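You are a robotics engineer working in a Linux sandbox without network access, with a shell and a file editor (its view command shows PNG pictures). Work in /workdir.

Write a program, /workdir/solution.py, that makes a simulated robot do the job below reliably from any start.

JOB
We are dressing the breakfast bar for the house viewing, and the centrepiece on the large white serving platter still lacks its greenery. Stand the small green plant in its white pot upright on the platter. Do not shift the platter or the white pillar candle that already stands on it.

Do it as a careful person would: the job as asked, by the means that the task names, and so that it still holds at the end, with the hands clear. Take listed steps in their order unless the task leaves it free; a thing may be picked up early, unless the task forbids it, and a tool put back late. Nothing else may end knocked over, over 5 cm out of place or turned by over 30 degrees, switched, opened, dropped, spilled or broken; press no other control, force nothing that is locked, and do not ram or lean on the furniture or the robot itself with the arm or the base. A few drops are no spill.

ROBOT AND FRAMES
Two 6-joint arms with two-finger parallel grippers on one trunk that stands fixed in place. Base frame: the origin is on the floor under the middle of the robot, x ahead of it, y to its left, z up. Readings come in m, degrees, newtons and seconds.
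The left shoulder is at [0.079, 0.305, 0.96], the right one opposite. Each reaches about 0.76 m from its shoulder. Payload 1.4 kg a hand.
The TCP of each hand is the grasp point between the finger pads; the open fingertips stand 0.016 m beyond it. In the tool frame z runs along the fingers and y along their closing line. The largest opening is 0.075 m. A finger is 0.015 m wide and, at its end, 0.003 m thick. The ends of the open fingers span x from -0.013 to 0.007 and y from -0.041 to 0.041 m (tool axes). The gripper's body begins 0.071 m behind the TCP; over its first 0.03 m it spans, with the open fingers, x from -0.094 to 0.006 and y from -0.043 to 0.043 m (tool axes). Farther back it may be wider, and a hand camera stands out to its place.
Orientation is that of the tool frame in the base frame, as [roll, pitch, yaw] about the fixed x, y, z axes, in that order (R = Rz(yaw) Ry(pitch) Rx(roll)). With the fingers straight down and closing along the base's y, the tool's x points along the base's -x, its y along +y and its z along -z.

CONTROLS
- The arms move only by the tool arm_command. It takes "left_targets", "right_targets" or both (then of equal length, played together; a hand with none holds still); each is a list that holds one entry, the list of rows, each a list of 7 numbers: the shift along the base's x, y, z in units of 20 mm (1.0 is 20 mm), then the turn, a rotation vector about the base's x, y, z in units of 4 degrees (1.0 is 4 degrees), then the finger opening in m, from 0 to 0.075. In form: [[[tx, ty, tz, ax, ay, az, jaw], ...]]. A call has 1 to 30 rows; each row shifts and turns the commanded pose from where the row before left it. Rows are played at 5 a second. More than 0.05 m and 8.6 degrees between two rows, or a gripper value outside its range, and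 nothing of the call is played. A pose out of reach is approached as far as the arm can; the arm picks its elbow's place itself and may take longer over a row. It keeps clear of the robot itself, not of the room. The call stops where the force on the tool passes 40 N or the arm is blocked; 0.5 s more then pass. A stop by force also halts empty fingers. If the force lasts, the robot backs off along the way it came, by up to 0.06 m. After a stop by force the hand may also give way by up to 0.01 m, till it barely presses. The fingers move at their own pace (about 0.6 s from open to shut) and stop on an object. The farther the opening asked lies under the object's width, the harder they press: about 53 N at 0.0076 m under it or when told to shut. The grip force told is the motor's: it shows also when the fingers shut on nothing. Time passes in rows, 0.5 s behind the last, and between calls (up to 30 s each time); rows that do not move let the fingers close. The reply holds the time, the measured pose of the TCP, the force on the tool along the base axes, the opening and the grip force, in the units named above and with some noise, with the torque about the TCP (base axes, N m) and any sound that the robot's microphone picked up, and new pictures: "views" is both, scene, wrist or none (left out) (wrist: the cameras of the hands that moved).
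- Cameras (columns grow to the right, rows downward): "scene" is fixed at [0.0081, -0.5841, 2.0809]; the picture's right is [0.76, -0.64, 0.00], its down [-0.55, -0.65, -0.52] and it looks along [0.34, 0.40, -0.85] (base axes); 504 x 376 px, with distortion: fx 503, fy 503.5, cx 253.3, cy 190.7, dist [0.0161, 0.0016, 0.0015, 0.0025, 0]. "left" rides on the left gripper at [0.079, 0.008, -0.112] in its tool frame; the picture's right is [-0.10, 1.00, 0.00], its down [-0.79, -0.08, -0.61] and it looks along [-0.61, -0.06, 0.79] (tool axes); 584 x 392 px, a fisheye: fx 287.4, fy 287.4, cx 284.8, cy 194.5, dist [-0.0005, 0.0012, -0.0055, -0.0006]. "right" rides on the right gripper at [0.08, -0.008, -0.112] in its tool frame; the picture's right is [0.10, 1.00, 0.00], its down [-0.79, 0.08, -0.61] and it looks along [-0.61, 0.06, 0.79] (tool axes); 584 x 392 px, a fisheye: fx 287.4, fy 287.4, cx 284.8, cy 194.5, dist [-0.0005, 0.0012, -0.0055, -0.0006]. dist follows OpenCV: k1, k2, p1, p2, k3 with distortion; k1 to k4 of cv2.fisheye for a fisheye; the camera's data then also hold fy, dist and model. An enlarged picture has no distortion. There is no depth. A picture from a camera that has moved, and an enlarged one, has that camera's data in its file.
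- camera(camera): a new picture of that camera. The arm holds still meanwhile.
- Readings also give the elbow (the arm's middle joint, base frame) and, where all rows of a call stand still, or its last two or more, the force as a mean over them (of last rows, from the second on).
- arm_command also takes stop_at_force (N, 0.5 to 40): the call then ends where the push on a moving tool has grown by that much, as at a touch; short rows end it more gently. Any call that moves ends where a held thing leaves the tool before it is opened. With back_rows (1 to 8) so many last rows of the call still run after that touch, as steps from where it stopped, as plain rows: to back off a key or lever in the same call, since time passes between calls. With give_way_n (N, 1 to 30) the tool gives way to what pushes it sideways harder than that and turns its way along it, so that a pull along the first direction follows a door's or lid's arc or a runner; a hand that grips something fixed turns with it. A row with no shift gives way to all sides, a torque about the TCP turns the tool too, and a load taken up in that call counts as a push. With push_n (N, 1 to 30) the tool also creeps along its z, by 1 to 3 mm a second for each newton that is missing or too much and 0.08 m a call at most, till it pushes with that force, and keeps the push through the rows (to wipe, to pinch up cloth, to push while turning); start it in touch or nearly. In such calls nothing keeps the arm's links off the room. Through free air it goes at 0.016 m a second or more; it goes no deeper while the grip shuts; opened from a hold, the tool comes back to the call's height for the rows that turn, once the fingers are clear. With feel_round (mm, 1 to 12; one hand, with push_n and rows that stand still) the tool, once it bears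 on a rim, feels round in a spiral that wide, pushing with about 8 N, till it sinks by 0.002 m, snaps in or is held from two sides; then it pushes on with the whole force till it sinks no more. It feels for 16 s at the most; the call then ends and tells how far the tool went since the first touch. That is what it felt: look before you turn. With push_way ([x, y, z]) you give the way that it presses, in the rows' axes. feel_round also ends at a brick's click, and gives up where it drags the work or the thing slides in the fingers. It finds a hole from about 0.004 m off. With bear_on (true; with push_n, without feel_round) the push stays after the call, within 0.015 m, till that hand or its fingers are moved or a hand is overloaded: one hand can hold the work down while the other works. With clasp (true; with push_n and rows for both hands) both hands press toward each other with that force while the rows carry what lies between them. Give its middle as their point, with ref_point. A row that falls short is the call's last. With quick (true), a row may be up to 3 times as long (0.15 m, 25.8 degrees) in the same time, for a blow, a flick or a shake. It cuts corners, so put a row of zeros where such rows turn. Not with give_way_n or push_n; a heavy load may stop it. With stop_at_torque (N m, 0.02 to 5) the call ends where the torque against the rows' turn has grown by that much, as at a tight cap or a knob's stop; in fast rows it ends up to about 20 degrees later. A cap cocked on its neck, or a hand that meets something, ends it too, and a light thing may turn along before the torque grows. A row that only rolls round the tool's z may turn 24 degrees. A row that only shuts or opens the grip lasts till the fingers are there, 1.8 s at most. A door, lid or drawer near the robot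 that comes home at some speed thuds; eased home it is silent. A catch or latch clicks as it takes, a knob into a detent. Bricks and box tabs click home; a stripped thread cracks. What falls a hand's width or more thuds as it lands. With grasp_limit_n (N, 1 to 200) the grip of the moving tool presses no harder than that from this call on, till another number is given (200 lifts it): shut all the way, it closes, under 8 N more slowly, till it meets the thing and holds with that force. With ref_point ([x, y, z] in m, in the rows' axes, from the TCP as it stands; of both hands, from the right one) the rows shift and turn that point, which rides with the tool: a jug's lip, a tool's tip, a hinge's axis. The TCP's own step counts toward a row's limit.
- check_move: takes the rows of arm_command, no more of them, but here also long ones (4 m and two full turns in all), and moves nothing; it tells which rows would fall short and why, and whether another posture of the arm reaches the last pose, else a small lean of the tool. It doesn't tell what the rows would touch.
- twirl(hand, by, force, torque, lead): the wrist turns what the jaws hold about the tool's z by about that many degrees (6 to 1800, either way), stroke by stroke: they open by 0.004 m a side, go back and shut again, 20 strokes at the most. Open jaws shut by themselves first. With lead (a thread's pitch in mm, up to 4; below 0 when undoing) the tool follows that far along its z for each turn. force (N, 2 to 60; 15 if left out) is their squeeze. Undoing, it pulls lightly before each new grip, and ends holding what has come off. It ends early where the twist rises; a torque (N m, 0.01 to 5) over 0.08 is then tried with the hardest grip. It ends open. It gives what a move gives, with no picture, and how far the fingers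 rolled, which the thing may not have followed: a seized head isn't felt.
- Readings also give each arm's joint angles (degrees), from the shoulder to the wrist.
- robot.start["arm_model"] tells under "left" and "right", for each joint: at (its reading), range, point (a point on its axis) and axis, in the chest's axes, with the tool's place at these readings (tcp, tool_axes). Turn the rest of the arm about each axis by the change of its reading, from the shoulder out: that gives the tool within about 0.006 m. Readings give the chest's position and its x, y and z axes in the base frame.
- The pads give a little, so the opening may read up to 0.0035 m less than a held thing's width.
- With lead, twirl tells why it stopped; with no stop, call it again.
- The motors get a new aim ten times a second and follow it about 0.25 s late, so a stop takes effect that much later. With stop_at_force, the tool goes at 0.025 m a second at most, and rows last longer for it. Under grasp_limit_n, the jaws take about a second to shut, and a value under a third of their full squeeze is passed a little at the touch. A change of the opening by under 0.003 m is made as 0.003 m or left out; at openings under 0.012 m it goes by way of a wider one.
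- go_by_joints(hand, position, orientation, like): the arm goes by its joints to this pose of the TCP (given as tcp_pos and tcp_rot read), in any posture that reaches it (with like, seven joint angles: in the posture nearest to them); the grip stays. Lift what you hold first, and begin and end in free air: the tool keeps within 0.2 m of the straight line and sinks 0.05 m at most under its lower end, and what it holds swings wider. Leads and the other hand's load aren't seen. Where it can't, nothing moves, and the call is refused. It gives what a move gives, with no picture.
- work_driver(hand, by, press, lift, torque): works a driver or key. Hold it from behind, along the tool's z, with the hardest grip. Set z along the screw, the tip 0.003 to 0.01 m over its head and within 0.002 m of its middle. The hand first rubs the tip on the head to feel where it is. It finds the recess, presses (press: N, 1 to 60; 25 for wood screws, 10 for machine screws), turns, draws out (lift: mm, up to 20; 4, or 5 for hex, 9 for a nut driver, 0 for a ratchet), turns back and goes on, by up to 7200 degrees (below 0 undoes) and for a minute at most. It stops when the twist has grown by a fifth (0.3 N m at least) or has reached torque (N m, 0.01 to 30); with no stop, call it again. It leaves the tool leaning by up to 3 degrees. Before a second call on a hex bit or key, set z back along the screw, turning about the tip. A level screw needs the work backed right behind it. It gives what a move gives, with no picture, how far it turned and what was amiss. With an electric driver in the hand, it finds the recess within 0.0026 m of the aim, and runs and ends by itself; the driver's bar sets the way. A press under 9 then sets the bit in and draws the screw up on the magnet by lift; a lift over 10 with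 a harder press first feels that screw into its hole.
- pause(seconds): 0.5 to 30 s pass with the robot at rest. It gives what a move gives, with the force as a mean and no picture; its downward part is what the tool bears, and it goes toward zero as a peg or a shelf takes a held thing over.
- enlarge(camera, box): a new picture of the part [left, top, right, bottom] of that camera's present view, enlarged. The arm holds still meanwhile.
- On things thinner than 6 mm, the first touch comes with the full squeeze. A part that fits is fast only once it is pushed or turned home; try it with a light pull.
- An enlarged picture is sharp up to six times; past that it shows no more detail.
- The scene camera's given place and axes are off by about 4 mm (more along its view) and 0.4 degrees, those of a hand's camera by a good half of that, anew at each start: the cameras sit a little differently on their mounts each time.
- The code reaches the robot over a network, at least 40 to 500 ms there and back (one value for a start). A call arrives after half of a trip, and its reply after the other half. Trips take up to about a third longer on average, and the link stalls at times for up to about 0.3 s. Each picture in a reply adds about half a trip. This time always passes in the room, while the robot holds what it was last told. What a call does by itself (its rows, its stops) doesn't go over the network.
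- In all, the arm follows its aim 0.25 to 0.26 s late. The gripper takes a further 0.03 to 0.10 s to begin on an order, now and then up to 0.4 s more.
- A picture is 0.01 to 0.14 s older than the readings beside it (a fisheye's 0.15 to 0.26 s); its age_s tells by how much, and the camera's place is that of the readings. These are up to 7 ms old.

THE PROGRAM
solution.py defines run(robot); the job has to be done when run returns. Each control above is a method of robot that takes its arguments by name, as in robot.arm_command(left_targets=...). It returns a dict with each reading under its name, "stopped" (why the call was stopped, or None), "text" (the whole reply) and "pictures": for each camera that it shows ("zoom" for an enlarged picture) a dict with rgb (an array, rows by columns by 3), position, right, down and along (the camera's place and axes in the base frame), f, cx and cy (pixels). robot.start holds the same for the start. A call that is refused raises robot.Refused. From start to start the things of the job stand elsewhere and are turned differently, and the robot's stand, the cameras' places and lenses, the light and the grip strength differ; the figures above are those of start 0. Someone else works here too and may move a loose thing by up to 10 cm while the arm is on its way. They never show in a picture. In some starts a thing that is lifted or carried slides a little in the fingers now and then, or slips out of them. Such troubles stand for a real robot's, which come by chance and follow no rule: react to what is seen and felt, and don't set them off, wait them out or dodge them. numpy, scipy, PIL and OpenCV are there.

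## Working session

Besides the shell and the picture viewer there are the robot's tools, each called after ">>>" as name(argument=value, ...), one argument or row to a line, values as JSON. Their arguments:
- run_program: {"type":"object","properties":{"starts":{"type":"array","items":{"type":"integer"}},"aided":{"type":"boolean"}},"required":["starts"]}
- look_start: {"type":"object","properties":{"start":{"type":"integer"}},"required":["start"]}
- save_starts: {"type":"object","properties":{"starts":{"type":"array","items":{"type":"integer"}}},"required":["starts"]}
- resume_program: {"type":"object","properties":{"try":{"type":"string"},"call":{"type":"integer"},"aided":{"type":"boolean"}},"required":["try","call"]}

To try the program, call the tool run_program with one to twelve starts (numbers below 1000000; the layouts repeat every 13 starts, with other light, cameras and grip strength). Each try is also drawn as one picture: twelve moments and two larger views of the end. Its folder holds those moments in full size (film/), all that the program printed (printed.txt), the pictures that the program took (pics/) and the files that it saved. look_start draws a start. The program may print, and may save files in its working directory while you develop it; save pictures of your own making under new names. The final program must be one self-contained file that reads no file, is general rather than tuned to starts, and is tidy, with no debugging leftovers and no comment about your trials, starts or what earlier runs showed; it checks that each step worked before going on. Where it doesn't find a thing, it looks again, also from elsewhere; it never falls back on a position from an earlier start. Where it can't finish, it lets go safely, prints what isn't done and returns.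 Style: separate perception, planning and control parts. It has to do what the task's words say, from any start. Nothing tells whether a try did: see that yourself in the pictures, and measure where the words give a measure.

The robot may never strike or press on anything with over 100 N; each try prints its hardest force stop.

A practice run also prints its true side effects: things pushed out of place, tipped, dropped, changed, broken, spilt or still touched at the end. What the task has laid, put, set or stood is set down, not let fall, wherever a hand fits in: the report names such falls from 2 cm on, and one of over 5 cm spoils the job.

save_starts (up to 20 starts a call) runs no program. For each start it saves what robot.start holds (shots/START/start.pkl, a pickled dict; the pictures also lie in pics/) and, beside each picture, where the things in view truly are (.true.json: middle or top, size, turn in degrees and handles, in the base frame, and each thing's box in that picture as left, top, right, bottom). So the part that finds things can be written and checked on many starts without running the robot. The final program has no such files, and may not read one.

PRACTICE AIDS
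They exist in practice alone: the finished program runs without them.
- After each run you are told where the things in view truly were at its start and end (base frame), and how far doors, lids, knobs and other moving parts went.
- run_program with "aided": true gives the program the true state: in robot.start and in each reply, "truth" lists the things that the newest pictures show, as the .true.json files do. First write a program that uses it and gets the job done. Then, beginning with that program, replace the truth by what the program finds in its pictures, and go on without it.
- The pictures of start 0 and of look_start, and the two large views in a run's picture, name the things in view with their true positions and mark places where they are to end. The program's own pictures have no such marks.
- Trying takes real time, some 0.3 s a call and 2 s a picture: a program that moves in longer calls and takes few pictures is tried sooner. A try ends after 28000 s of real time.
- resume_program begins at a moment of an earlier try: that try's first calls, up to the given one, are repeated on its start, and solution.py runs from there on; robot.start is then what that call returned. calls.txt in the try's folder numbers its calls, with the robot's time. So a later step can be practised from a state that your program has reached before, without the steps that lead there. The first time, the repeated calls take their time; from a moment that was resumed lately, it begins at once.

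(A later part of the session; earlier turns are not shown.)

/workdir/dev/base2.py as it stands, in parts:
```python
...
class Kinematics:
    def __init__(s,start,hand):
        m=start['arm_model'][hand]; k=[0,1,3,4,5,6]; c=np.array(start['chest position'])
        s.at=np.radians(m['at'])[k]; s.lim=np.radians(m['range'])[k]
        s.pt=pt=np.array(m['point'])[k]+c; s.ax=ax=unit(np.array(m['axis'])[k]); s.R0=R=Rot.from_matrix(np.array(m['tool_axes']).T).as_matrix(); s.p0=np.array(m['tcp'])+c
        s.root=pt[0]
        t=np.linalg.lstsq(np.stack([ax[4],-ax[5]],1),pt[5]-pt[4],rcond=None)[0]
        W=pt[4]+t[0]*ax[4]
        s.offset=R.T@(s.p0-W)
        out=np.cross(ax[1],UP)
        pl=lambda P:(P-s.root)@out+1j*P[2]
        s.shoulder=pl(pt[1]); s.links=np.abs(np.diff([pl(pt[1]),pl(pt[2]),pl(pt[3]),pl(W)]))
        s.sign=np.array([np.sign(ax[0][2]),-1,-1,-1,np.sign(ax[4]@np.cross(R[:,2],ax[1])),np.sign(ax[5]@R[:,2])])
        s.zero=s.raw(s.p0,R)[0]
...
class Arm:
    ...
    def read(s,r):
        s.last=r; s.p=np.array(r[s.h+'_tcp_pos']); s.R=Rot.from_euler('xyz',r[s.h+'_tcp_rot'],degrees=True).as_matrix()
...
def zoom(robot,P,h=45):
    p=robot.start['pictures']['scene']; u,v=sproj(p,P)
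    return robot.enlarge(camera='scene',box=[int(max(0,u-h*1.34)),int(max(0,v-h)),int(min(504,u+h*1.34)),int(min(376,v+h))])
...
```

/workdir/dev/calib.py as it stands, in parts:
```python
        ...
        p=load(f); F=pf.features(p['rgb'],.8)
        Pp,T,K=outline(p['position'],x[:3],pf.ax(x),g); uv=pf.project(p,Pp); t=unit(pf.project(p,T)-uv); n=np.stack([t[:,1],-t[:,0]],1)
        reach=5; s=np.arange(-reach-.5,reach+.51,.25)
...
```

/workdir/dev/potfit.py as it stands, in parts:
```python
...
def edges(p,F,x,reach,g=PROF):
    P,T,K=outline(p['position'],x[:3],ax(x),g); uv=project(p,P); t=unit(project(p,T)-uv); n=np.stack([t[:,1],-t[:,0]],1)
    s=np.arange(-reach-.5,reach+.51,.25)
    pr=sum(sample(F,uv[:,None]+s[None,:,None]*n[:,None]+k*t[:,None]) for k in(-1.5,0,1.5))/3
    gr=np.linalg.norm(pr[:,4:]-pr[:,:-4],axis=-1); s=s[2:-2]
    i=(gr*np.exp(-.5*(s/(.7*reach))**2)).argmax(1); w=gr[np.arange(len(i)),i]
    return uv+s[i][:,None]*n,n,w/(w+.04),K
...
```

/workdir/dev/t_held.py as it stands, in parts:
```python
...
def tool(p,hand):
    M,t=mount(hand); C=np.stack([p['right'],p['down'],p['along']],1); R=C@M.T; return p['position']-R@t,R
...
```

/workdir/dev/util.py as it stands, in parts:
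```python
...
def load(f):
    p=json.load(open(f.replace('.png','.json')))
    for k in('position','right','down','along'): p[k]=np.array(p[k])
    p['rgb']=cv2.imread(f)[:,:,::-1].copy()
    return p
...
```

```bash
mkdir -p /workdir/src; cd /workdir; cat > src/a_head.py <<'E'
"""Stand the small pot plant upright on the serving platter, beside the candle.

The leaves are wider than the jaws open, so the pot is pinched from the side,
under the leaves, with the fingers' straight edges up.  A plant that is out of
the placing arm's reach is handed on by way of the counter, and one that has
fallen over is stood up again.

Parts: geometry, perception, planning, control, and the job itself.
Lengths are in metres and angles in degrees unless a name says otherwise.
"""
from dataclasses import dataclass

import cv2
import numpy as np
from scipy.optimize import least_squares
from scipy.spatial.transform import Rotation

HANDS = ("left", "right")
UP = np.array([0.0, 0.0, 1.0])
COUNTER_Z = 0.9
JAW_OPEN = 0.075

# The pot is a tapered cup with a rounded foot and a lip; heights count from its foot.
FOOT_RADIUS, FOOT_ROUNDING = 0.01784, 0.0028
WALL_RADIUS, WALL_TOP = 0.02665, 0.0563
LIP_RADIUS, LIP_TOP = 0.0286, 0.0627
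TAPER = (WALL_RADIUS - FOOT_RADIUS - FOOT_ROUNDING) / (WALL_TOP - FOOT_ROUNDING)
CROWN_HEIGHT, CROWN_RADIUS, CROWN_DEPTH = 0.089, 0.048, 0.02
PLANT_HEIGHT = 0.11
LYING_TILT = 72.0

PLATTER_RADIUS, WELL_RADIUS = 0.135, 0.085
RIM_Z, WELL_Z = COUNTER_Z + 0.024, COUNTER_Z + 0.005
CANDLE_RADIUS, CANDLE_TOP = 0.034, COUNTER_Z + 0.124


# ================================================================= geometry

def unit(v):
    return v / np.maximum(np.linalg.norm(v, axis=-1, keepdims=True), 1e-12)


def dot(a, b):
    return (a * b).sum(-1)


def wrap(radians):
    return (radians + np.pi) % (2 * np.pi) - np.pi


def turn(rotation_vector):
    return Rotation.from_rotvec(rotation_vector).as_matrix()


def turn_between(start, end):
    """Rotation vector that takes one orientation to another."""
    return Rotation.from_matrix(end @ start.T).as_rotvec()


def level(heading):
    """Horizontal unit vector(s) along a compass heading."""
    a = np.radians(heading)
    return np.stack([np.cos(a), np.sin(a), 0 * a], -1)


def heading_of(v):
    return np.degrees(np.arctan2(v[..., 1], v[..., 0]))


def tilted(tilt, heading):
    """Unit vector that leans from the vertical towards a heading."""
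    return np.cos(np.radians(tilt)) * UP + np.sin(np.radians(tilt)) * level(heading)


def flat_distance(a, b):
    return np.linalg.norm((np.asarray(a)[..., :2] - np.asarray(b)[..., :2]), axis=-1)


def at_height(point, z):
    return np.array([point[0], point[1], z])


def grid(reach, step):
    """Square grid of 2-D offsets."""
    ticks = np.arange(-round(reach / step), round(reach / step) + 1) * step
    return np.stack(np.meshgrid(ticks, ticks), -1).reshape(-1, 2)


@dataclass
class Pose:
    """Place and axes of a tool; both may carry leading batch dimensions."""
    p: np.ndarray
    R: np.ndarray

    def points(self, local):
        return self.p[..., None, :] + local @ np.swapaxes(self.R, -1, -2)

    def shifted(self, shift):
        return Pose(self.p + shift, self.R)

    def turned(self, rotation_vector, pivot):
        Q = turn(rotation_vector)
        return Pose(pivot + Q @ (self.p - pivot), Q @ self.R)

    def towards(self, other, share):
        return Pose(self.p + share * (other.p - self.p),
                    turn(share * turn_between(self.R, other.R)) @ self.R)

    def gap_to(self, other):
        """Distance and angle to another pose."""
        return (np.linalg.norm(other.p - self.p),
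                np.degrees(np.linalg.norm(turn_between(self.R, other.R))))


class Kinematics:
    """Forward and closed-form inverse kinematics of one arm (joints in radians)."""

    def __init__(self, start, hand):
        model, used = start["arm_model"][hand], [0, 1, 3, 4, 5, 6]
        chest = np.array(start["chest position"])
        self.rest = np.radians(model["at"])[used]
        self.limits = np.radians(model["range"])[used]
        self.pivots = np.array(model["point"])[used] + chest
        self.axes = unit(np.array(model["axis"])[used])
        self.tool = Pose(np.array(model["tcp"]) + chest,
                         Rotation.from_matrix(np.array(model["tool_axes"]).T).as_matrix())
        pivots, axes, fingers = self.pivots, self.axes, self.tool.R[:, 2]
        self.root = pivots[0]
        meet = np.linalg.lstsq(np.stack([axes[4], -axes[5]], 1), pivots[5] - pivots[4], rcond=None)[0]
        wrist = pivots[4] + meet[0] * axes[4]
        self.wrist_to_tool = self.tool.R.T @ (self.tool.p - wrist)
        outward = np.cross(axes[1], UP)
        chain = [(P - self.root) @ outward + 1j * P[2] for P in (*pivots[1:4], wrist)]
        self.shoulder, self.links = chain[0], np.abs(np.diff(chain))
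        self.signs = np.sign([axes[0][2], -1, -1, -1, axes[4] @ np.cross(fingers, axes[1]), axes[5] @ fingers])
        self.rest_angles = self._angles(self.tool)[0]

    def _angles(self, pose):
        """Geometric joint angles, and how much stretch the elbow has left."""
        wrist = pose.p - pose.R @ self.wrist_to_tool
        out = (wrist - self.root) * [1, 1, 0]
        across = np.cross(UP, unit(out))
        y, z = pose.R[..., 1], pose.R[..., 2]
        link = np.angle(dot(z, unit(out)) + 1j * z[..., 2])
        upper, fore, last = self.links
        span = np.linalg.norm(out, axis=-1) + 1j * wrist[..., 2] - last * np.exp(1j * link) - self.shoulder
        bend = np.arccos(np.clip((np.abs(span) ** 2 - upper ** 2 - fore ** 2) / (2 * upper * fore), -1, 1))
        lift = np.angle(span) + np.arctan2(fore * np.sin(bend), upper + fore * np.cos(bend))
        y0 = unit(across - dot(across, z)[..., None] * z)
        angles = [np.arctan2(out[..., 1], out[..., 0]), lift, -bend, link - lift + bend,
                  np.arcsin(np.clip(dot(z, across), -1, 1)), np.arctan2(dot(np.cross(y0, y), z), dot(y0, y))]
        return np.stack(angles, -1), upper + fore - np.abs(span)

    def joints(self, pose):
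        return self.solve(pose)[0]

    def solve(self, pose):
        angles, stretch = self._angles(pose)
        q = self.rest + self.signs * wrap(angles - self.rest_angles)
        q[..., 5] = wrap(q[..., 5])
        return q, stretch

    def pose(self, q):
        R, t = np.eye(3), np.zeros(3)
        for pivot, Q in zip(self.pivots, turn(self.axes * (q - self.rest)[:, None])):
            t, R = t + R @ (pivot - Q @ pivot), R @ Q
        return Pose(R @ self.tool.p + t, R @ self.tool.R)
E
cat > src/b_perc.py <<'E'


# =============================================================== perception

class View:
    """One picture with its camera: projection, rays and colour measures."""

    def __init__(self, picture):
        self.rgb = np.asarray(picture["rgb"])
        self.size = np.array(self.rgb.shape[1::-1])
        self.eye = np.array(picture["position"], float)
        self.axes = np.array([picture["right"], picture["down"], picture["along"]], float)
        self.focal = np.array([picture["f"], picture.get("fy", picture["f"])], float)
        self.centre = np.array([picture["cx"], picture["cy"]], float)
        self.fisheye = picture.get("model") == "fisheye"
        self.dist = picture.get("dist")
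        self._tones = {}
        self._leaves = None

    def _distort(self, xy):
        if self.dist is None:
            return xy
        k, r2 = self.dist, dot(xy, xy)[..., None]
        if self.fisheye:
            return xy * (1 + r2 * (k[0] + r2 * (k[1] + r2 * (k[2] + r2 * k[3]))))
        r2 = np.minimum(r2, 4.0)
        skew = np.array([k[3], k[2]])
        return xy * (1 + r2 * (k[0] + r2 * (k[1] + r2 * k[4])) + 2 * (xy @ skew)[..., None]) + r2 * skew

    def pixel(self, points):
        d = (points - self.eye) @ self.axes.T
        if self.fisheye:
            off = np.linalg.norm(d[..., :2], axis=-1, keepdims=True) + 1e-12
            xy = d[..., :2] / off * np.minimum(np.arctan2(off, d[..., 2:]), 1.6)
        else:
            xy = d[..., :2] / np.maximum(d[..., 2:], 1e-3)
        return self.centre + self.focal * self._distort(xy)

    def ray(self, uv):
        xy = seen = (np.asarray(uv, float) - self.centre) / self.focal
        for _ in range(4):
            xy = xy + seen - self._distort(xy)
        angle = np.linalg.norm(xy, axis=-1, keepdims=True)
        if self.fisheye:
            return np.concatenate([np.sin(angle) * unit(xy), np.cos(angle)], -1) @ self.axes
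        return unit(np.concatenate([xy, np.ones_like(angle)], -1)) @ self.axes

    def on_level(self, uv, z):
        """Where the rays through these pixels meet a horizontal plane."""
        d = self.ray(uv)
        return self.eye + d * (z - self.eye[2]) / np.minimum(d[..., 2:], -1e-3)

    def scale(self, point):
        """Pixels per metre at a point."""
        side = unit(np.cross(point - self.eye, self.axes[1])) * 1e-3
        return np.linalg.norm(self.pixel(point + side) - self.pixel(point)) * 1e3

    def shows(self, uv, margin=2):
        return ((uv >= margin) & (uv <= self.size - 1 - margin)).all(-1)

    def tones(self, blur):
        """Log brightness and two colour contrasts; their steps do not depend on the light."""
        blur = round(max(blur, 0.7), 1)
        if blur not in self._tones:
            c = np.log(cv2.GaussianBlur(self.rgb.astype(np.float32), (0, 0), blur) + 12)
            self._tones[blur] = np.dstack([c.mean(2), 2 * (c[..., 2] - c[..., 0]), 2 * (c[..., 1] - c[..., 0])])
        return self._tones[blur]

    def leaves(self):
        """Mask of leaf-green pixels."""
        if self._leaves is None:
            c = np.log(cv2.GaussianBlur(self.rgb.astype(np.float32), (0, 0), 0.8) + 4)
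            over_red, over_blue = c[..., 1] - c[..., 0], c[..., 1] - c[..., 2]
            self._leaves = ((over_red > 0.14) & (over_blue > 0.12) & (over_red + over_blue > 0.4)).astype(np.float32)
        return self._leaves


def sample(image, uv):
    """Bilinear look-up at an array of pixel positions."""
    flat = uv.reshape(-1, 2).astype(np.float32)
    rows = np.resize(flat, (-(-len(flat) // 1024), 1024, 2))
    values = cv2.remap(image, rows, None, cv2.INTER_LINEAR, borderMode=cv2.BORDER_REPLICATE)
    return values.reshape(-1, *image.shape[2:])[:len(flat)].reshape(*uv.shape[:-1], *image.shape[2:])


def edge_frames(view, points, ahead):
    """Pixels of outline points, with the outline's direction and normal in the picture."""
    uv = view.pixel(points)
    along = unit(view.pixel(ahead) - uv)
    return uv, along, np.stack([along[..., 1], -along[..., 0]], -1)


def edge_strength(tones, uv, along, normal, reach):
    """From 0 to 1: how clearly an edge runs through each pixel in the expected direction."""
    across, lengthwise = (np.linalg.norm(sample(tones, uv + reach * d) - sample(tones, uv - reach * d), axis=-1)
                          for d in (normal, along))
    step = np.maximum(across - lengthwise, 0)
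    return step / (step + 0.15)


def snap_to_edges(view, points, ahead, reach):
    """The strongest edge within `reach` pixels of each outline point: pixels, normals, weights."""
    uv, along, normal = edge_frames(view, points, ahead)
    offsets = np.arange(-reach - 0.5, reach + 0.51, 0.25)
    lines = uv[:, None] + offsets[:, None] * normal[:, None]
    profile = sum(sample(view.tones(0.9), lines + k * along[:, None]) for k in (-1.5, 0, 1.5)) / 3
    slope, offsets = np.linalg.norm(profile[:, 4:] - profile[:, :-4], axis=-1), offsets[2:-2]
    best = (slope * np.exp(-0.5 * (offsets / (0.7 * reach)) ** 2)).argmax(1)
    slope = slope[np.arange(len(best)), best]
    leafy = sample(view.leaves(), lines).mean(1) > 0.15
    return uv + offsets[best, None] * normal, normal, slope / (slope + 0.04) * view.shows(uv) * ~leafy


@dataclass
class Plant:
    """The middle of the pot's foot, and the unit axis from there to the leaves."""
    foot: np.ndarray
    axis: np.ndarray
    quality: float = 0.0

    def at(self, height):
        return self.foot + height * self.axis

    @property
    def tilt(self):
        return np.degrees(np.arccos(np.clip(self.axis[2], -1, 1)))

    def _ring_frame(self, eye):
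        height = (eye - self.foot) @ self.axis
        out = eye - self.at(height)
        near, side = unit(out), np.cross(self.axis, unit(out))

        def ring(radius, z, angle):
            radius, z, angle = (v[:, None] for v in np.broadcast_arrays(radius, z, angle))
            return self.foot + radius * (np.cos(angle) * near + np.sin(angle) * side) + z * self.axis

        grazing = np.arccos(np.clip(wall_radius(height) / max(np.linalg.norm(out), 1e-6), -1, 1))
        return ring, height, grazing

    def outline(self, eye, from_below=None):
        """Points on the pot's visible edges, and for each a point a little farther along the edge."""
        ring, height, grazing = self._ring_frame(eye)
        if from_below is None:
            from_below = height < 0
        z, sweep = np.linspace(0.006, 0.052, 16), np.linspace(-0.85, 0.85, 20)
        points = [ring(wall_radius(z), z, side * grazing) for side in (-1, 1)]
        ahead = [ring(wall_radius(z + side * 1e-3), z + side * 1e-3, side * grazing) for side in (-1, 1)]
        arc = np.pi + sweep * (np.pi - grazing) if from_below else sweep * grazing
        core = ring(FOOT_RADIUS, FOOT_ROUNDING, arc)
        step = ring(FOOT_RADIUS, FOOT_ROUNDING, arc + (-0.05 if from_below else 0.05)) - core
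        outward = unit(np.cross(step, eye - core))
        points.append(core + FOOT_ROUNDING * outward)
        ahead.append(points[-1] + step)
        for z in (WALL_TOP, LIP_TOP):
            points.append(ring(LIP_RADIUS, z, 1.5 * sweep[::2]))
            ahead.append(ring(LIP_RADIUS, z, 1.5 * sweep[::2] - 0.05))
        return np.vstack(points), np.vstack(ahead)


def wall_radius(height):
    return FOOT_RADIUS + FOOT_ROUNDING + TAPER * (height - FOOT_ROUNDING)
E
cat > dev/lib.py <<'E'
import json,pickle,glob,sys,time,os
_src=''.join(open(f).read() for f in sorted(glob.glob('/workdir/src/*.py')))
exec(compile(_src,'src','exec'))
np.set_printoptions(precision=3,suppress=True,linewidth=170)
def loadp(f):
    p=json.load(open(f.replace('.png','.json'))); p['rgb']=cv2.imread(f)[:,:,::-1].copy(); return p
def loadv(f): return View(loadp(f))
def startof(n): return pickle.load(open(f'/workdir/shots/{n}/start.pkl','rb'))
def crop(view,c,half,pts=(),size=300,label=''):
    u=view.pixel(c); k=size/2/(half*view.scale(c)); M=np.array([[k,0,size/2-k*u[0]],[0,k,size/2-k*u[1]]])
    im=cv2.warpAffine(np.ascontiguousarray(view.rgb[:,:,::-1]),M,(size,size),flags=cv2.INTER_CUBIC)
    for P,col in zip(pts,((0,0,255),(255,255,0),(0,255,255))):
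        for a in view.pixel(P)@M[:,:2].T+M[:,2]: cv2.circle(im,(int(round(a[0])),int(round(a[1]))),1,col,-1)
    cv2.putText(im,label,(3,12),0,.4,(0,255,255),1)
    return im
def sheet(ims,n,f='/workdir/dev/t.png'):
    ims=list(ims)
    while len(ims)%n: ims.append(ims[0]*0)
    cv2.imwrite(f,np.vstack([np.hstack(ims[i:i+n]) for i in range(0,len(ims),n)]))
E
cat > dev/t5.py <<'E'
from lib import *
ims=[]
for i in range(20):
    v=View(startof(i)['pictures']['scene']); o=v.rgb[:,:,::-1].copy(); o[v.leaves()>0]=(255,0,255); ims.append(cv2.resize(o,None,fx=.7,fy=.7,interpolation=cv2.INTER_AREA))
sheet(ims,5)
print(startof(0)['pictures']['left'].keys())
E
python3 dev/t5.py
```

```text
dict_keys(['position', 'right', 'down', 'along', 'f', 'cx', 'cy', 'fy', 'dist', 'model', 'age_s', 'rgb'])
```

View /workdir/dev/t.png

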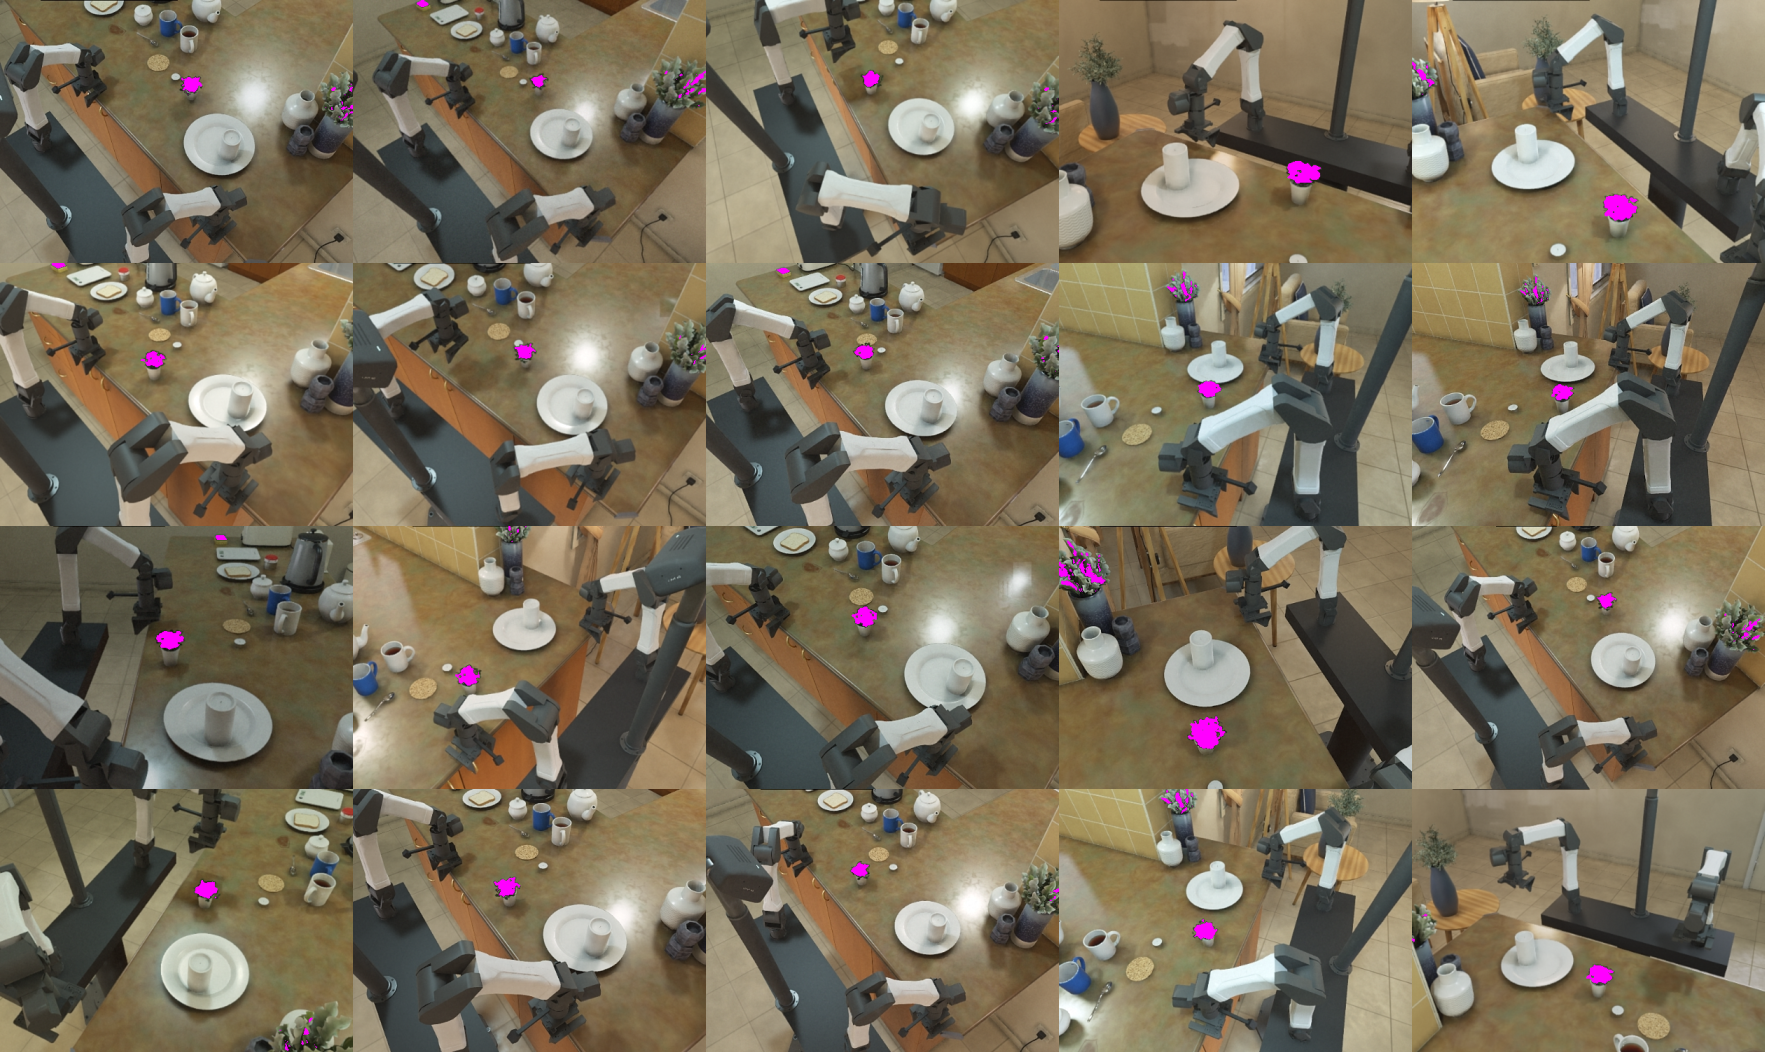

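```bash
cd /workdir; python3 - <<'E'
s=open('src/b_perc.py').read()
i=s.index('@dataclass\nclass Plant')
s=s[:i]+'''def fit_edges(view, outline, pivot, spread, shift, reaches):
    """Move an outline onto the picture's edges.

    The outline may shift and turn about `pivot` by `spread @ draw`, where `draw` is a priori
    standard normal.  Returns the draw, its covariance, and each point's share in the match.
    """
    scale = view.scale(pivot)
    noise = 1.0 + 6e-4 * scale

    def placed(draw):
        twist = spread @ draw
        Q = turn(twist[3:])
        eye = pivot + (view.eye - pivot - twist[:3]) @ Q
        return [pivot + twist[:3] + (P - pivot) @ Q.T for P in outline(eye)]

    def misses(draw):
        return dot(view.pixel(placed(draw)[0]) - found, normal)

    def residuals(draw):
        miss = misses(draw) / noise
        return np.concatenate([weight * np.sign(miss) * np.sqrt(np.log1p((3 * miss) ** 2)) / 3, draw])

    draw = np.linalg.pinv(spread[:3]) @ shift
    for reach in reaches:
        found, normal, weight = snap_to_edges(view, *placed(draw), max(2.0, reach * scale))
        fit = least_squares(residuals, draw, max_nfev=12)
        draw = fit.x
    matched = (np.abs(misses(draw)) < 0.6 * noise) & (weight > 0.35)
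    return draw, np.linalg.inv(fit.jac.T @ fit.jac), matched


def wall_radius(height):
    return FOOT_RADIUS + FOOT_ROUNDING + TAPER * (height - FOOT_ROUNDING)


@dataclass
class Plant:
    """The middle of the pot's foot, and the unit axis from there to the leaves."""
    foot: np.ndarray
    axis: np.ndarray

    BODY_POINTS = 52        # the outline's first points lie on the wall and foot, the rest on the lip

    def at(self, height):
        return self.foot + height * self.axis

    @property
    def tilt(self):
        return np.degrees(np.arccos(np.clip(self.axis[2], -1, 1)))

    @classmethod
    def resting(cls, place, axis, floor):
        """The plant with its foot over `place`, let down until it touches the floor."""
        lean = np.hypot(axis[0], axis[1])
        pot = FOOT_ROUNDING * (axis[2] - 1) - FOOT_RADIUS * lean
        crown = CROWN_HEIGHT * axis[2] - np.hypot(0.9 * CROWN_RADIUS * lean, CROWN_DEPTH * axis[2])
        return cls(at_height(place, floor - min(pot, crown)), axis)

    def rings(self, eye):
        """A maker of points around the axis (angle 0 faces the eye), and the angle of the wall's silhouette."""
        height = (eye - self.foot) @ self.axis
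        out = eye - self.at(height)
        near, side = unit(out), np.cross(self.axis, unit(out))

        def ring(radius, z, angle):
            radius, z, angle = (v[:, None] for v in np.broadcast_arrays(radius, z, angle))
            return self.foot + radius * (np.cos(angle) * near + np.sin(angle) * side) + z * self.axis

        return ring, np.arccos(np.clip(wall_radius(height) / max(np.linalg.norm(out), 1e-6), -0.95, 0.95))

    def outline(self, eye):
        """Points on the pot's visible edges, and for each a point a little farther along the edge."""
        ring, grazing = self.rings(eye)
        z, sweep = np.linspace(0.006, 0.052, 16), np.linspace(-0.85, 0.85, 20)
        points = [ring(wall_radius(z), z, side * grazing) for side in (-1, 1)]
        ahead = [ring(wall_radius(z + 1e-3), z + 1e-3, side * grazing) for side in (-1, 1)]
        from_below = (eye - self.foot) @ self.axis < 0
        arc = np.pi - sweep * (np.pi - grazing) if from_below else sweep * grazing
        core = ring(FOOT_RADIUS, FOOT_ROUNDING, arc)
        step = ring(FOOT_RADIUS, FOOT_ROUNDING, arc + 0.05) - core
        outward = unit(np.cross(step, eye - core))
        outward *= -np.sign(dot(outward, self.at(0.03) - core))[:, None]
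        points.append(core + FOOT_ROUNDING * outward)
        ahead.append(points[-1] + step)
        for z in (WALL_TOP, LIP_TOP):
            points.append(ring(LIP_RADIUS, z, 1.5 * sweep[::2]))
            ahead.append(ring(LIP_RADIUS, z, 1.5 * sweep[::2] + 0.05))
        return np.vstack(points), np.vstack(ahead)

    def patches(self, eye):
        """Points that should show bare pot, and points that should show leaves."""
        ring, grazing = self.rings(eye)
        z, angle = (v.ravel() for v in np.meshgrid([0.005, 0.015, 0.025], [-0.6, 0.0, 0.6]))
        around = np.linspace(0, 2 * np.pi, 12, endpoint=False)
        return ring(wall_radius(z), z, angle * grazing), ring(0.6 * CROWN_RADIUS, CROWN_HEIGHT, around)


def match_plant(view, plant, reach, step=0.002, depths=(0.0,)):
    """Slide a plant across the line of sight to where it matches best: (score, shift)."""
    sight = unit(plant.at(0.03) - view.eye)
    side = unit(np.cross(sight, view.axes[1]))
    shifts = grid(reach, step) @ np.array([side, np.cross(sight, side)])
    pixels = step * view.scale(plant.foot)
    tones, leaves = view.tones(0.5 * pixels), view.leaves()
    best = (-np.inf, None)
    for depth in depths:
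        trial = Plant(plant.foot + depth * sight, plant.axis)
        points, ahead = trial.outline(view.eye)
        _, along, normal = edge_frames(view, points, ahead)
        uv, bare, crown = (view.pixel(P + shifts[:, None]) for P in (points, *trial.patches(view.eye)))
        hidden = np.maximum(sample(leaves, uv), ~view.shows(uv))
        strength = edge_strength(tones, uv, along, normal, max(1.2, pixels)) * (1 - hidden) + 0.2 * hidden
        greenness = np.where(view.shows(crown), sample(leaves, crown), 0.7).mean(1)
        score = (strength[:, :Plant.BODY_POINTS].mean(1) + 0.25 * strength[:, Plant.BODY_POINTS:].mean(1)
                 + 0.25 * (greenness - 1) - 0.2 * sample(leaves, bare).mean(1))
        if score.max() > best[0]:
            best = (score.max(), shifts[score.argmax()] + depth * sight)
    return best


def resting_axes(step=15):
    """The ways a plant comes to rest: standing, on its side, or on its leaves."""
    lying = [tilted(LYING_TILT, heading) for heading in range(0, 360, step)]
    return [UP, *lying, -UP, *(tilted(162, heading) for heading in range(0, 360, 60))]


def plant_slack(plant):
    """How far a resting plant may shift and turn from a rough estimate (columns of twists)."""
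    if plant.tilt < 30:
        return np.diag([0.03, 0.03, 0.0005, 0.003, 0.003, 0.003])
    if plant.tilt < 120:
        return np.diag([0.03, 0.03, 0.001, 0.04, 0.04, 0.3])
    return np.diag([0.03, 0.03, 0.004, 0.2, 0.2, 0.2])


def find_crowns(view):
    """Rays to the leaf-green patches that could be the small plant on the counter, likeliest first."""
    solid = cv2.morphologyEx(view.leaves().astype(np.uint8), cv2.MORPH_CLOSE, np.ones((5, 5)))
    count, _, stats, middles = cv2.connectedComponentsWithStats(solid)
    crowns = []
    for area, middle in zip(stats[1:count, cv2.CC_STAT_AREA], middles[1:count]):
        place = view.on_level(middle, COUNTER_Z + 0.065)
        size = area / (np.pi * (0.04 * view.scale(place)) ** 2)
        if 0.2 < size < 2.5 and 0.2 < place[0] < 0.85 and abs(place[1]) < 0.65:
            crowns.append((abs(np.log(size)), middle))
    return [middle for _, middle in sorted(crowns, key=lambda crown: crown[0])]


def recognise_plant(view, crown, floor_at, reach=0.02):
    """Try each way of resting on the pixel where the leaves are: (score, plant, shift) of the best."""
    trials = []
    for axis in resting_axes():
        place = view.on_level(crown, COUNTER_Z + 0.06)
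        for _ in range(2):
            plant = Plant.resting(place, axis, floor_at(place))
            place = view.on_level(crown, plant.at(CROWN_HEIGHT)[2]) - CROWN_HEIGHT * axis
        plant = Plant.resting(place, axis, floor_at(place))
        score, shift = match_plant(view, plant, reach)
        trials.append((score, plant, shift))
    return max(trials, key=lambda trial: trial[0])
'''
open('src/b_perc.py','w').write(s)
E
cat > dev/t5.py <<'E'
from lib import *
ims=[]
fs=['runs/009_start3/pics/002_scene.png','runs/009_start7/pics/002_scene.png']+sorted(glob.glob('runs/008_start11/pics/*scene.png'))[-2:]+sorted(glob.glob('runs/004_start10/pics/*zoom.png'))[:2]+sorted(glob.glob('runs/004_start3/pics/*zoom.png'))[::3]+sorted(glob.glob('runs/002*/pics/*zoom.png'))[:3]+['runs/009_start5/pics/010_zoom.png','runs/009_start5/pics/002_left.png','runs/009_start5/pics/003_left.png','runs/009_start5/pics/004_left.png','runs/009_start8/pics/002_right.png','runs/009_start8/pics/003_right.png','runs/009_start8/pics/022_right.png']
vs=[loadv(f) for f in fs]+[View(startof(i)['pictures']['scene']) for i in range(20)]
for v in vs:
    t=time.time(); cr=find_crowns(v)
    if not cr: print('none'); continue
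    sc,pl,sh=recognise_plant(v,cr[0],lambda p:.9)
    S=np.hstack([plant_slack(pl),np.diag([.008]*3+[.02]*3)])
    d,C,m=fit_edges(v,pl.outline,pl.foot,S,sh,(.003,.002,.0012))
    tw=S@d; q=Plant(pl.foot+tw[:3],turn(tw[3:])@pl.axis)
    print(len(cr),'%.2f'%sc,q.foot,'%.0f %.0f'%(q.tilt,heading_of(q.axis)),'q %.2f %.2f'%(m[:52].mean(),m[52:].mean()),'%.1fs'%(time.time()-t))
    P=q.outline(v.eye)[0]; ims.append(crop(v,q.at(.05),.075,[P[~m],P[m]],label='%.2f %.2f'%(sc,m[:52].mean()),size=250))
sheet(ims,8)
E
python3 dev/t5.py
```

```text
1 0.85 [0.402 0.113 0.923] 72 150 q 0.73 0.40 0.7s
none
1 0.90 [0.573 0.324 0.922] 73 -120 q 0.96 0.45 0.7s
1 0.89 [0.573 0.325 0.922] 73 -119 q 0.96 0.45 0.7s
1 0.81 [0.442 0.121 0.904] 0 94 q 1.00 0.75 0.6s
1 0.58 [0.463 0.169 0.921] 72 77 q 0.92 0.70 0.5s
1 0.86 [0.436 0.058 0.906] 0 -143 q 0.98 0.60 0.4s
1 0.88 [0.389 0.078 0.924] 71 73 q 0.92 0.35 0.5s
1 0.82 [0.443 0.12  0.904] 0 88 q 0.96 0.50 0.4s
1 0.84 [0.438 0.058 0.906] 0 -141 q 0.94 0.70 0.5s
1 0.83 [0.466 0.102 0.904] 0 94 q 0.96 0.70 0.4s
1 0.58 [0.472 0.115 0.906] 0 -88 q 0.92 0.40 0.6s
1 0.56 [0.471 0.116 0.907] 0 -106 q 0.90 0.35 0.6s
1 0.49 [0.472 0.115 0.899] 0 179 q 0.62 0.35 0.6s
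1 0.47 [0.482 0.023 0.902] 0 26 q 0.75 0.75 0.6s
1 0.50 [0.484 0.024 0.902] 0 -56 q 0.79 0.70 0.6s
none
1 0.53 [0.639 0.079 0.9  ] 0 142 q 0.63 0.10 0.5s
1 0.51 [0.672 0.189 0.901] 0 -12 q 0.90 0.55 0.5s
1 0.76 [0.419 0.156 0.901] 0 114 q 0.75 0.15 0.6s
1 0.83 [0.432 0.055 0.903] 0 -154 q 1.00 0.75 0.5s
1 0.72 [0.499 0.307 0.903] 0 -105 q 0.98 0.55 0.7s
1 0.72 [0.468 0.107 0.902] 0 45 q 1.00 0.35 0.7s
1 0.63 [0.601 0.133 0.919] 72 -114 q 0.75 0.25 0.5s
1 0.76 [0.547 0.153 0.901] 0 93 q 0.92 0.05 0.4s
1 0.77 [0.486 0.032 0.902] 0 -57 q 0.94 0.10 0.5s
1 0.74 [0.467 0.043 0.902] 0 -42 q 0.87 0.50 0.5s
1 0.79 [0.441 0.125 0.903] 0 113 q 0.98 0.60 0.4s
1 0.52 [0.52  0.204 0.901] 0 12 q 0.81 0.30 0.6s
1 0.60 [0.536 0.074 0.9  ] 0 28 q 0.88 0.15 0.5s
1 0.55 [0.657 0.077 0.9  ] 0 -12 q 0.69 0.25 0.5s
1 0.56 [0.691 0.191 0.901] 0 -71 q 0.79 0.00 0.5s
1 0.79 [0.417 0.147 0.902] 0 130 q 0.94 0.15 0.5s
1 0.68 [0.445 0.052 0.901] 0 107 q 0.79 0.25 0.6s
1 0.50 [0.482 0.297 0.901] 0 81 q 0.92 0.05 0.6s
1 0.70 [0.478 0.108 0.9  ] 0 -54 q 0.73 0.00 0.6s
1 0.78 [0.549 0.044 0.901] 0 -129 q 0.96 0.55 0.5s
```

View /workdir/dev/t.png

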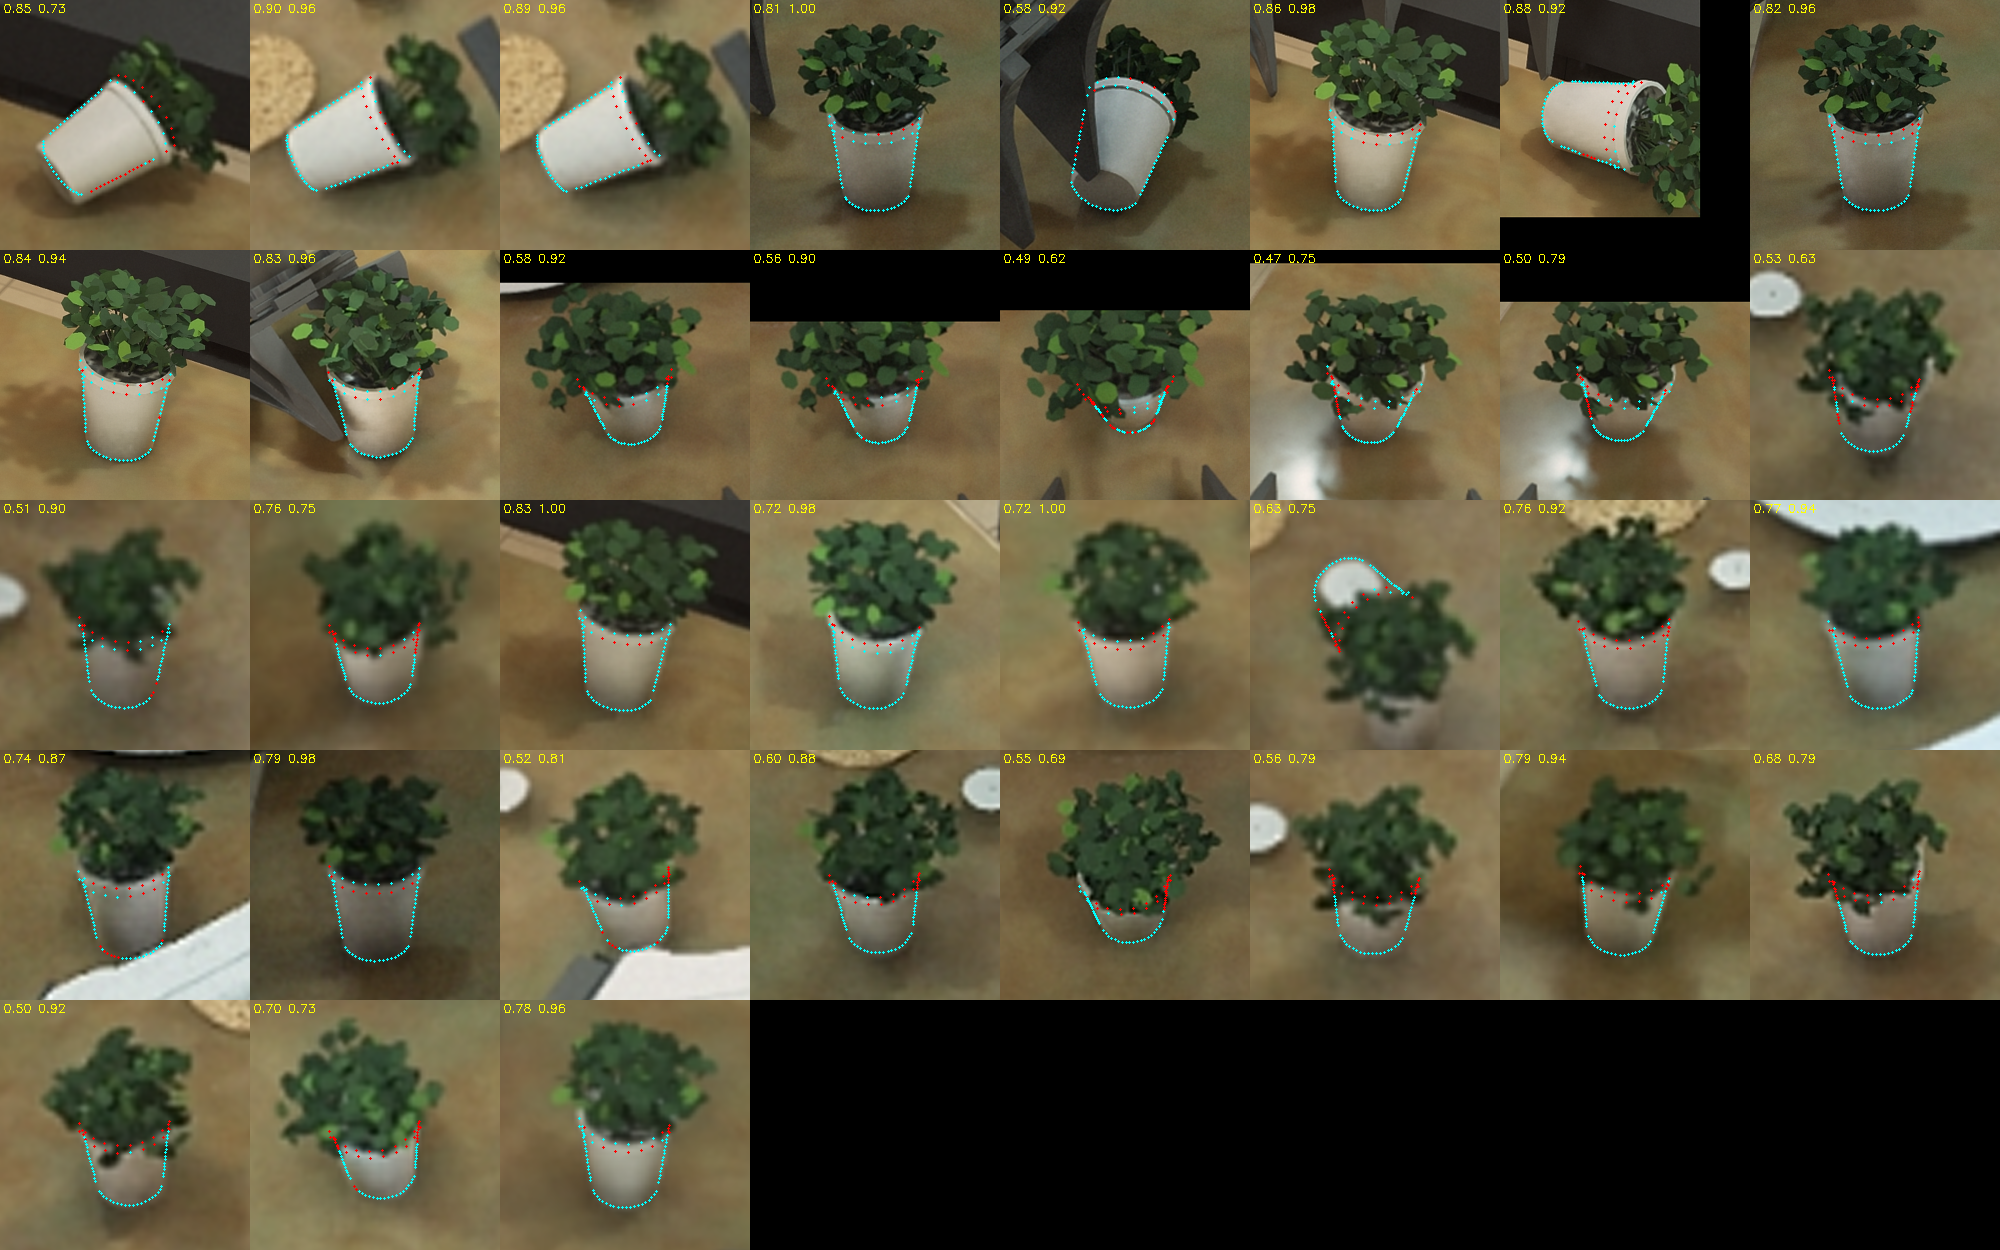

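```bash
cd /workdir; cat > dev/t6.py <<'E'
from lib import *
ims=[]
fs=sorted(glob.glob('runs/004_start10/pics/*zoom.png'))[:2]+sorted(glob.glob('runs/004_start3/pics/*zoom.png'))[::3]+['runs/009_start5/pics/010_zoom.png','runs/007_start5/pics/005_zoom.png']
for f in fs:
    v=loadv(f); cr=find_crowns(v)
    if 'runs/007' in f: pl=Plant(np.array([.471,.115,.9]),UP); sc,sh=match_plant(v,pl,.025)
    else: sc,pl,sh=recognise_plant(v,cr[0],lambda p:.9)
    S=np.hstack([plant_slack(pl),np.diag([.008]*3+[.02]*3)])
    d,C,m=fit_edges(v,pl.outline,pl.foot,S,sh,(.003,.002,.0012))
    tw=S@d; q=Plant(pl.foot+tw[:3],turn(tw[3:])@pl.axis); print(f,v.eye,v.focal)
    P=q.outline(v.eye)[0]; ims.append(crop(v,q.at(.035),.045,[P[~m],P[m]],label='%.2f %.2f'%(sc,m[:52].mean()),size=500))
sheet(ims,3)
E
python3 dev/t6.py
```

```text
runs/004_start10/pics/005_zoom.png [ 0.507 -0.752  1.555] [1451. 1451.]
runs/004_start10/pics/012_zoom.png [ 0.507 -0.752  1.555] [1715.8 1715.8]
runs/004_start3/pics/005_zoom.png [1.185 0.317 1.504] [1459.4 1459.4]
runs/004_start3/pics/017_zoom.png [1.185 0.317 1.504] [1725.6 1725.6]
runs/009_start5/pics/010_zoom.png [ 0.013 -0.533  1.645] [1631.7 1631.7]
runs/007_start5/pics/005_zoom.png [0.265 0.218 0.995] [636.6 636.6]
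```

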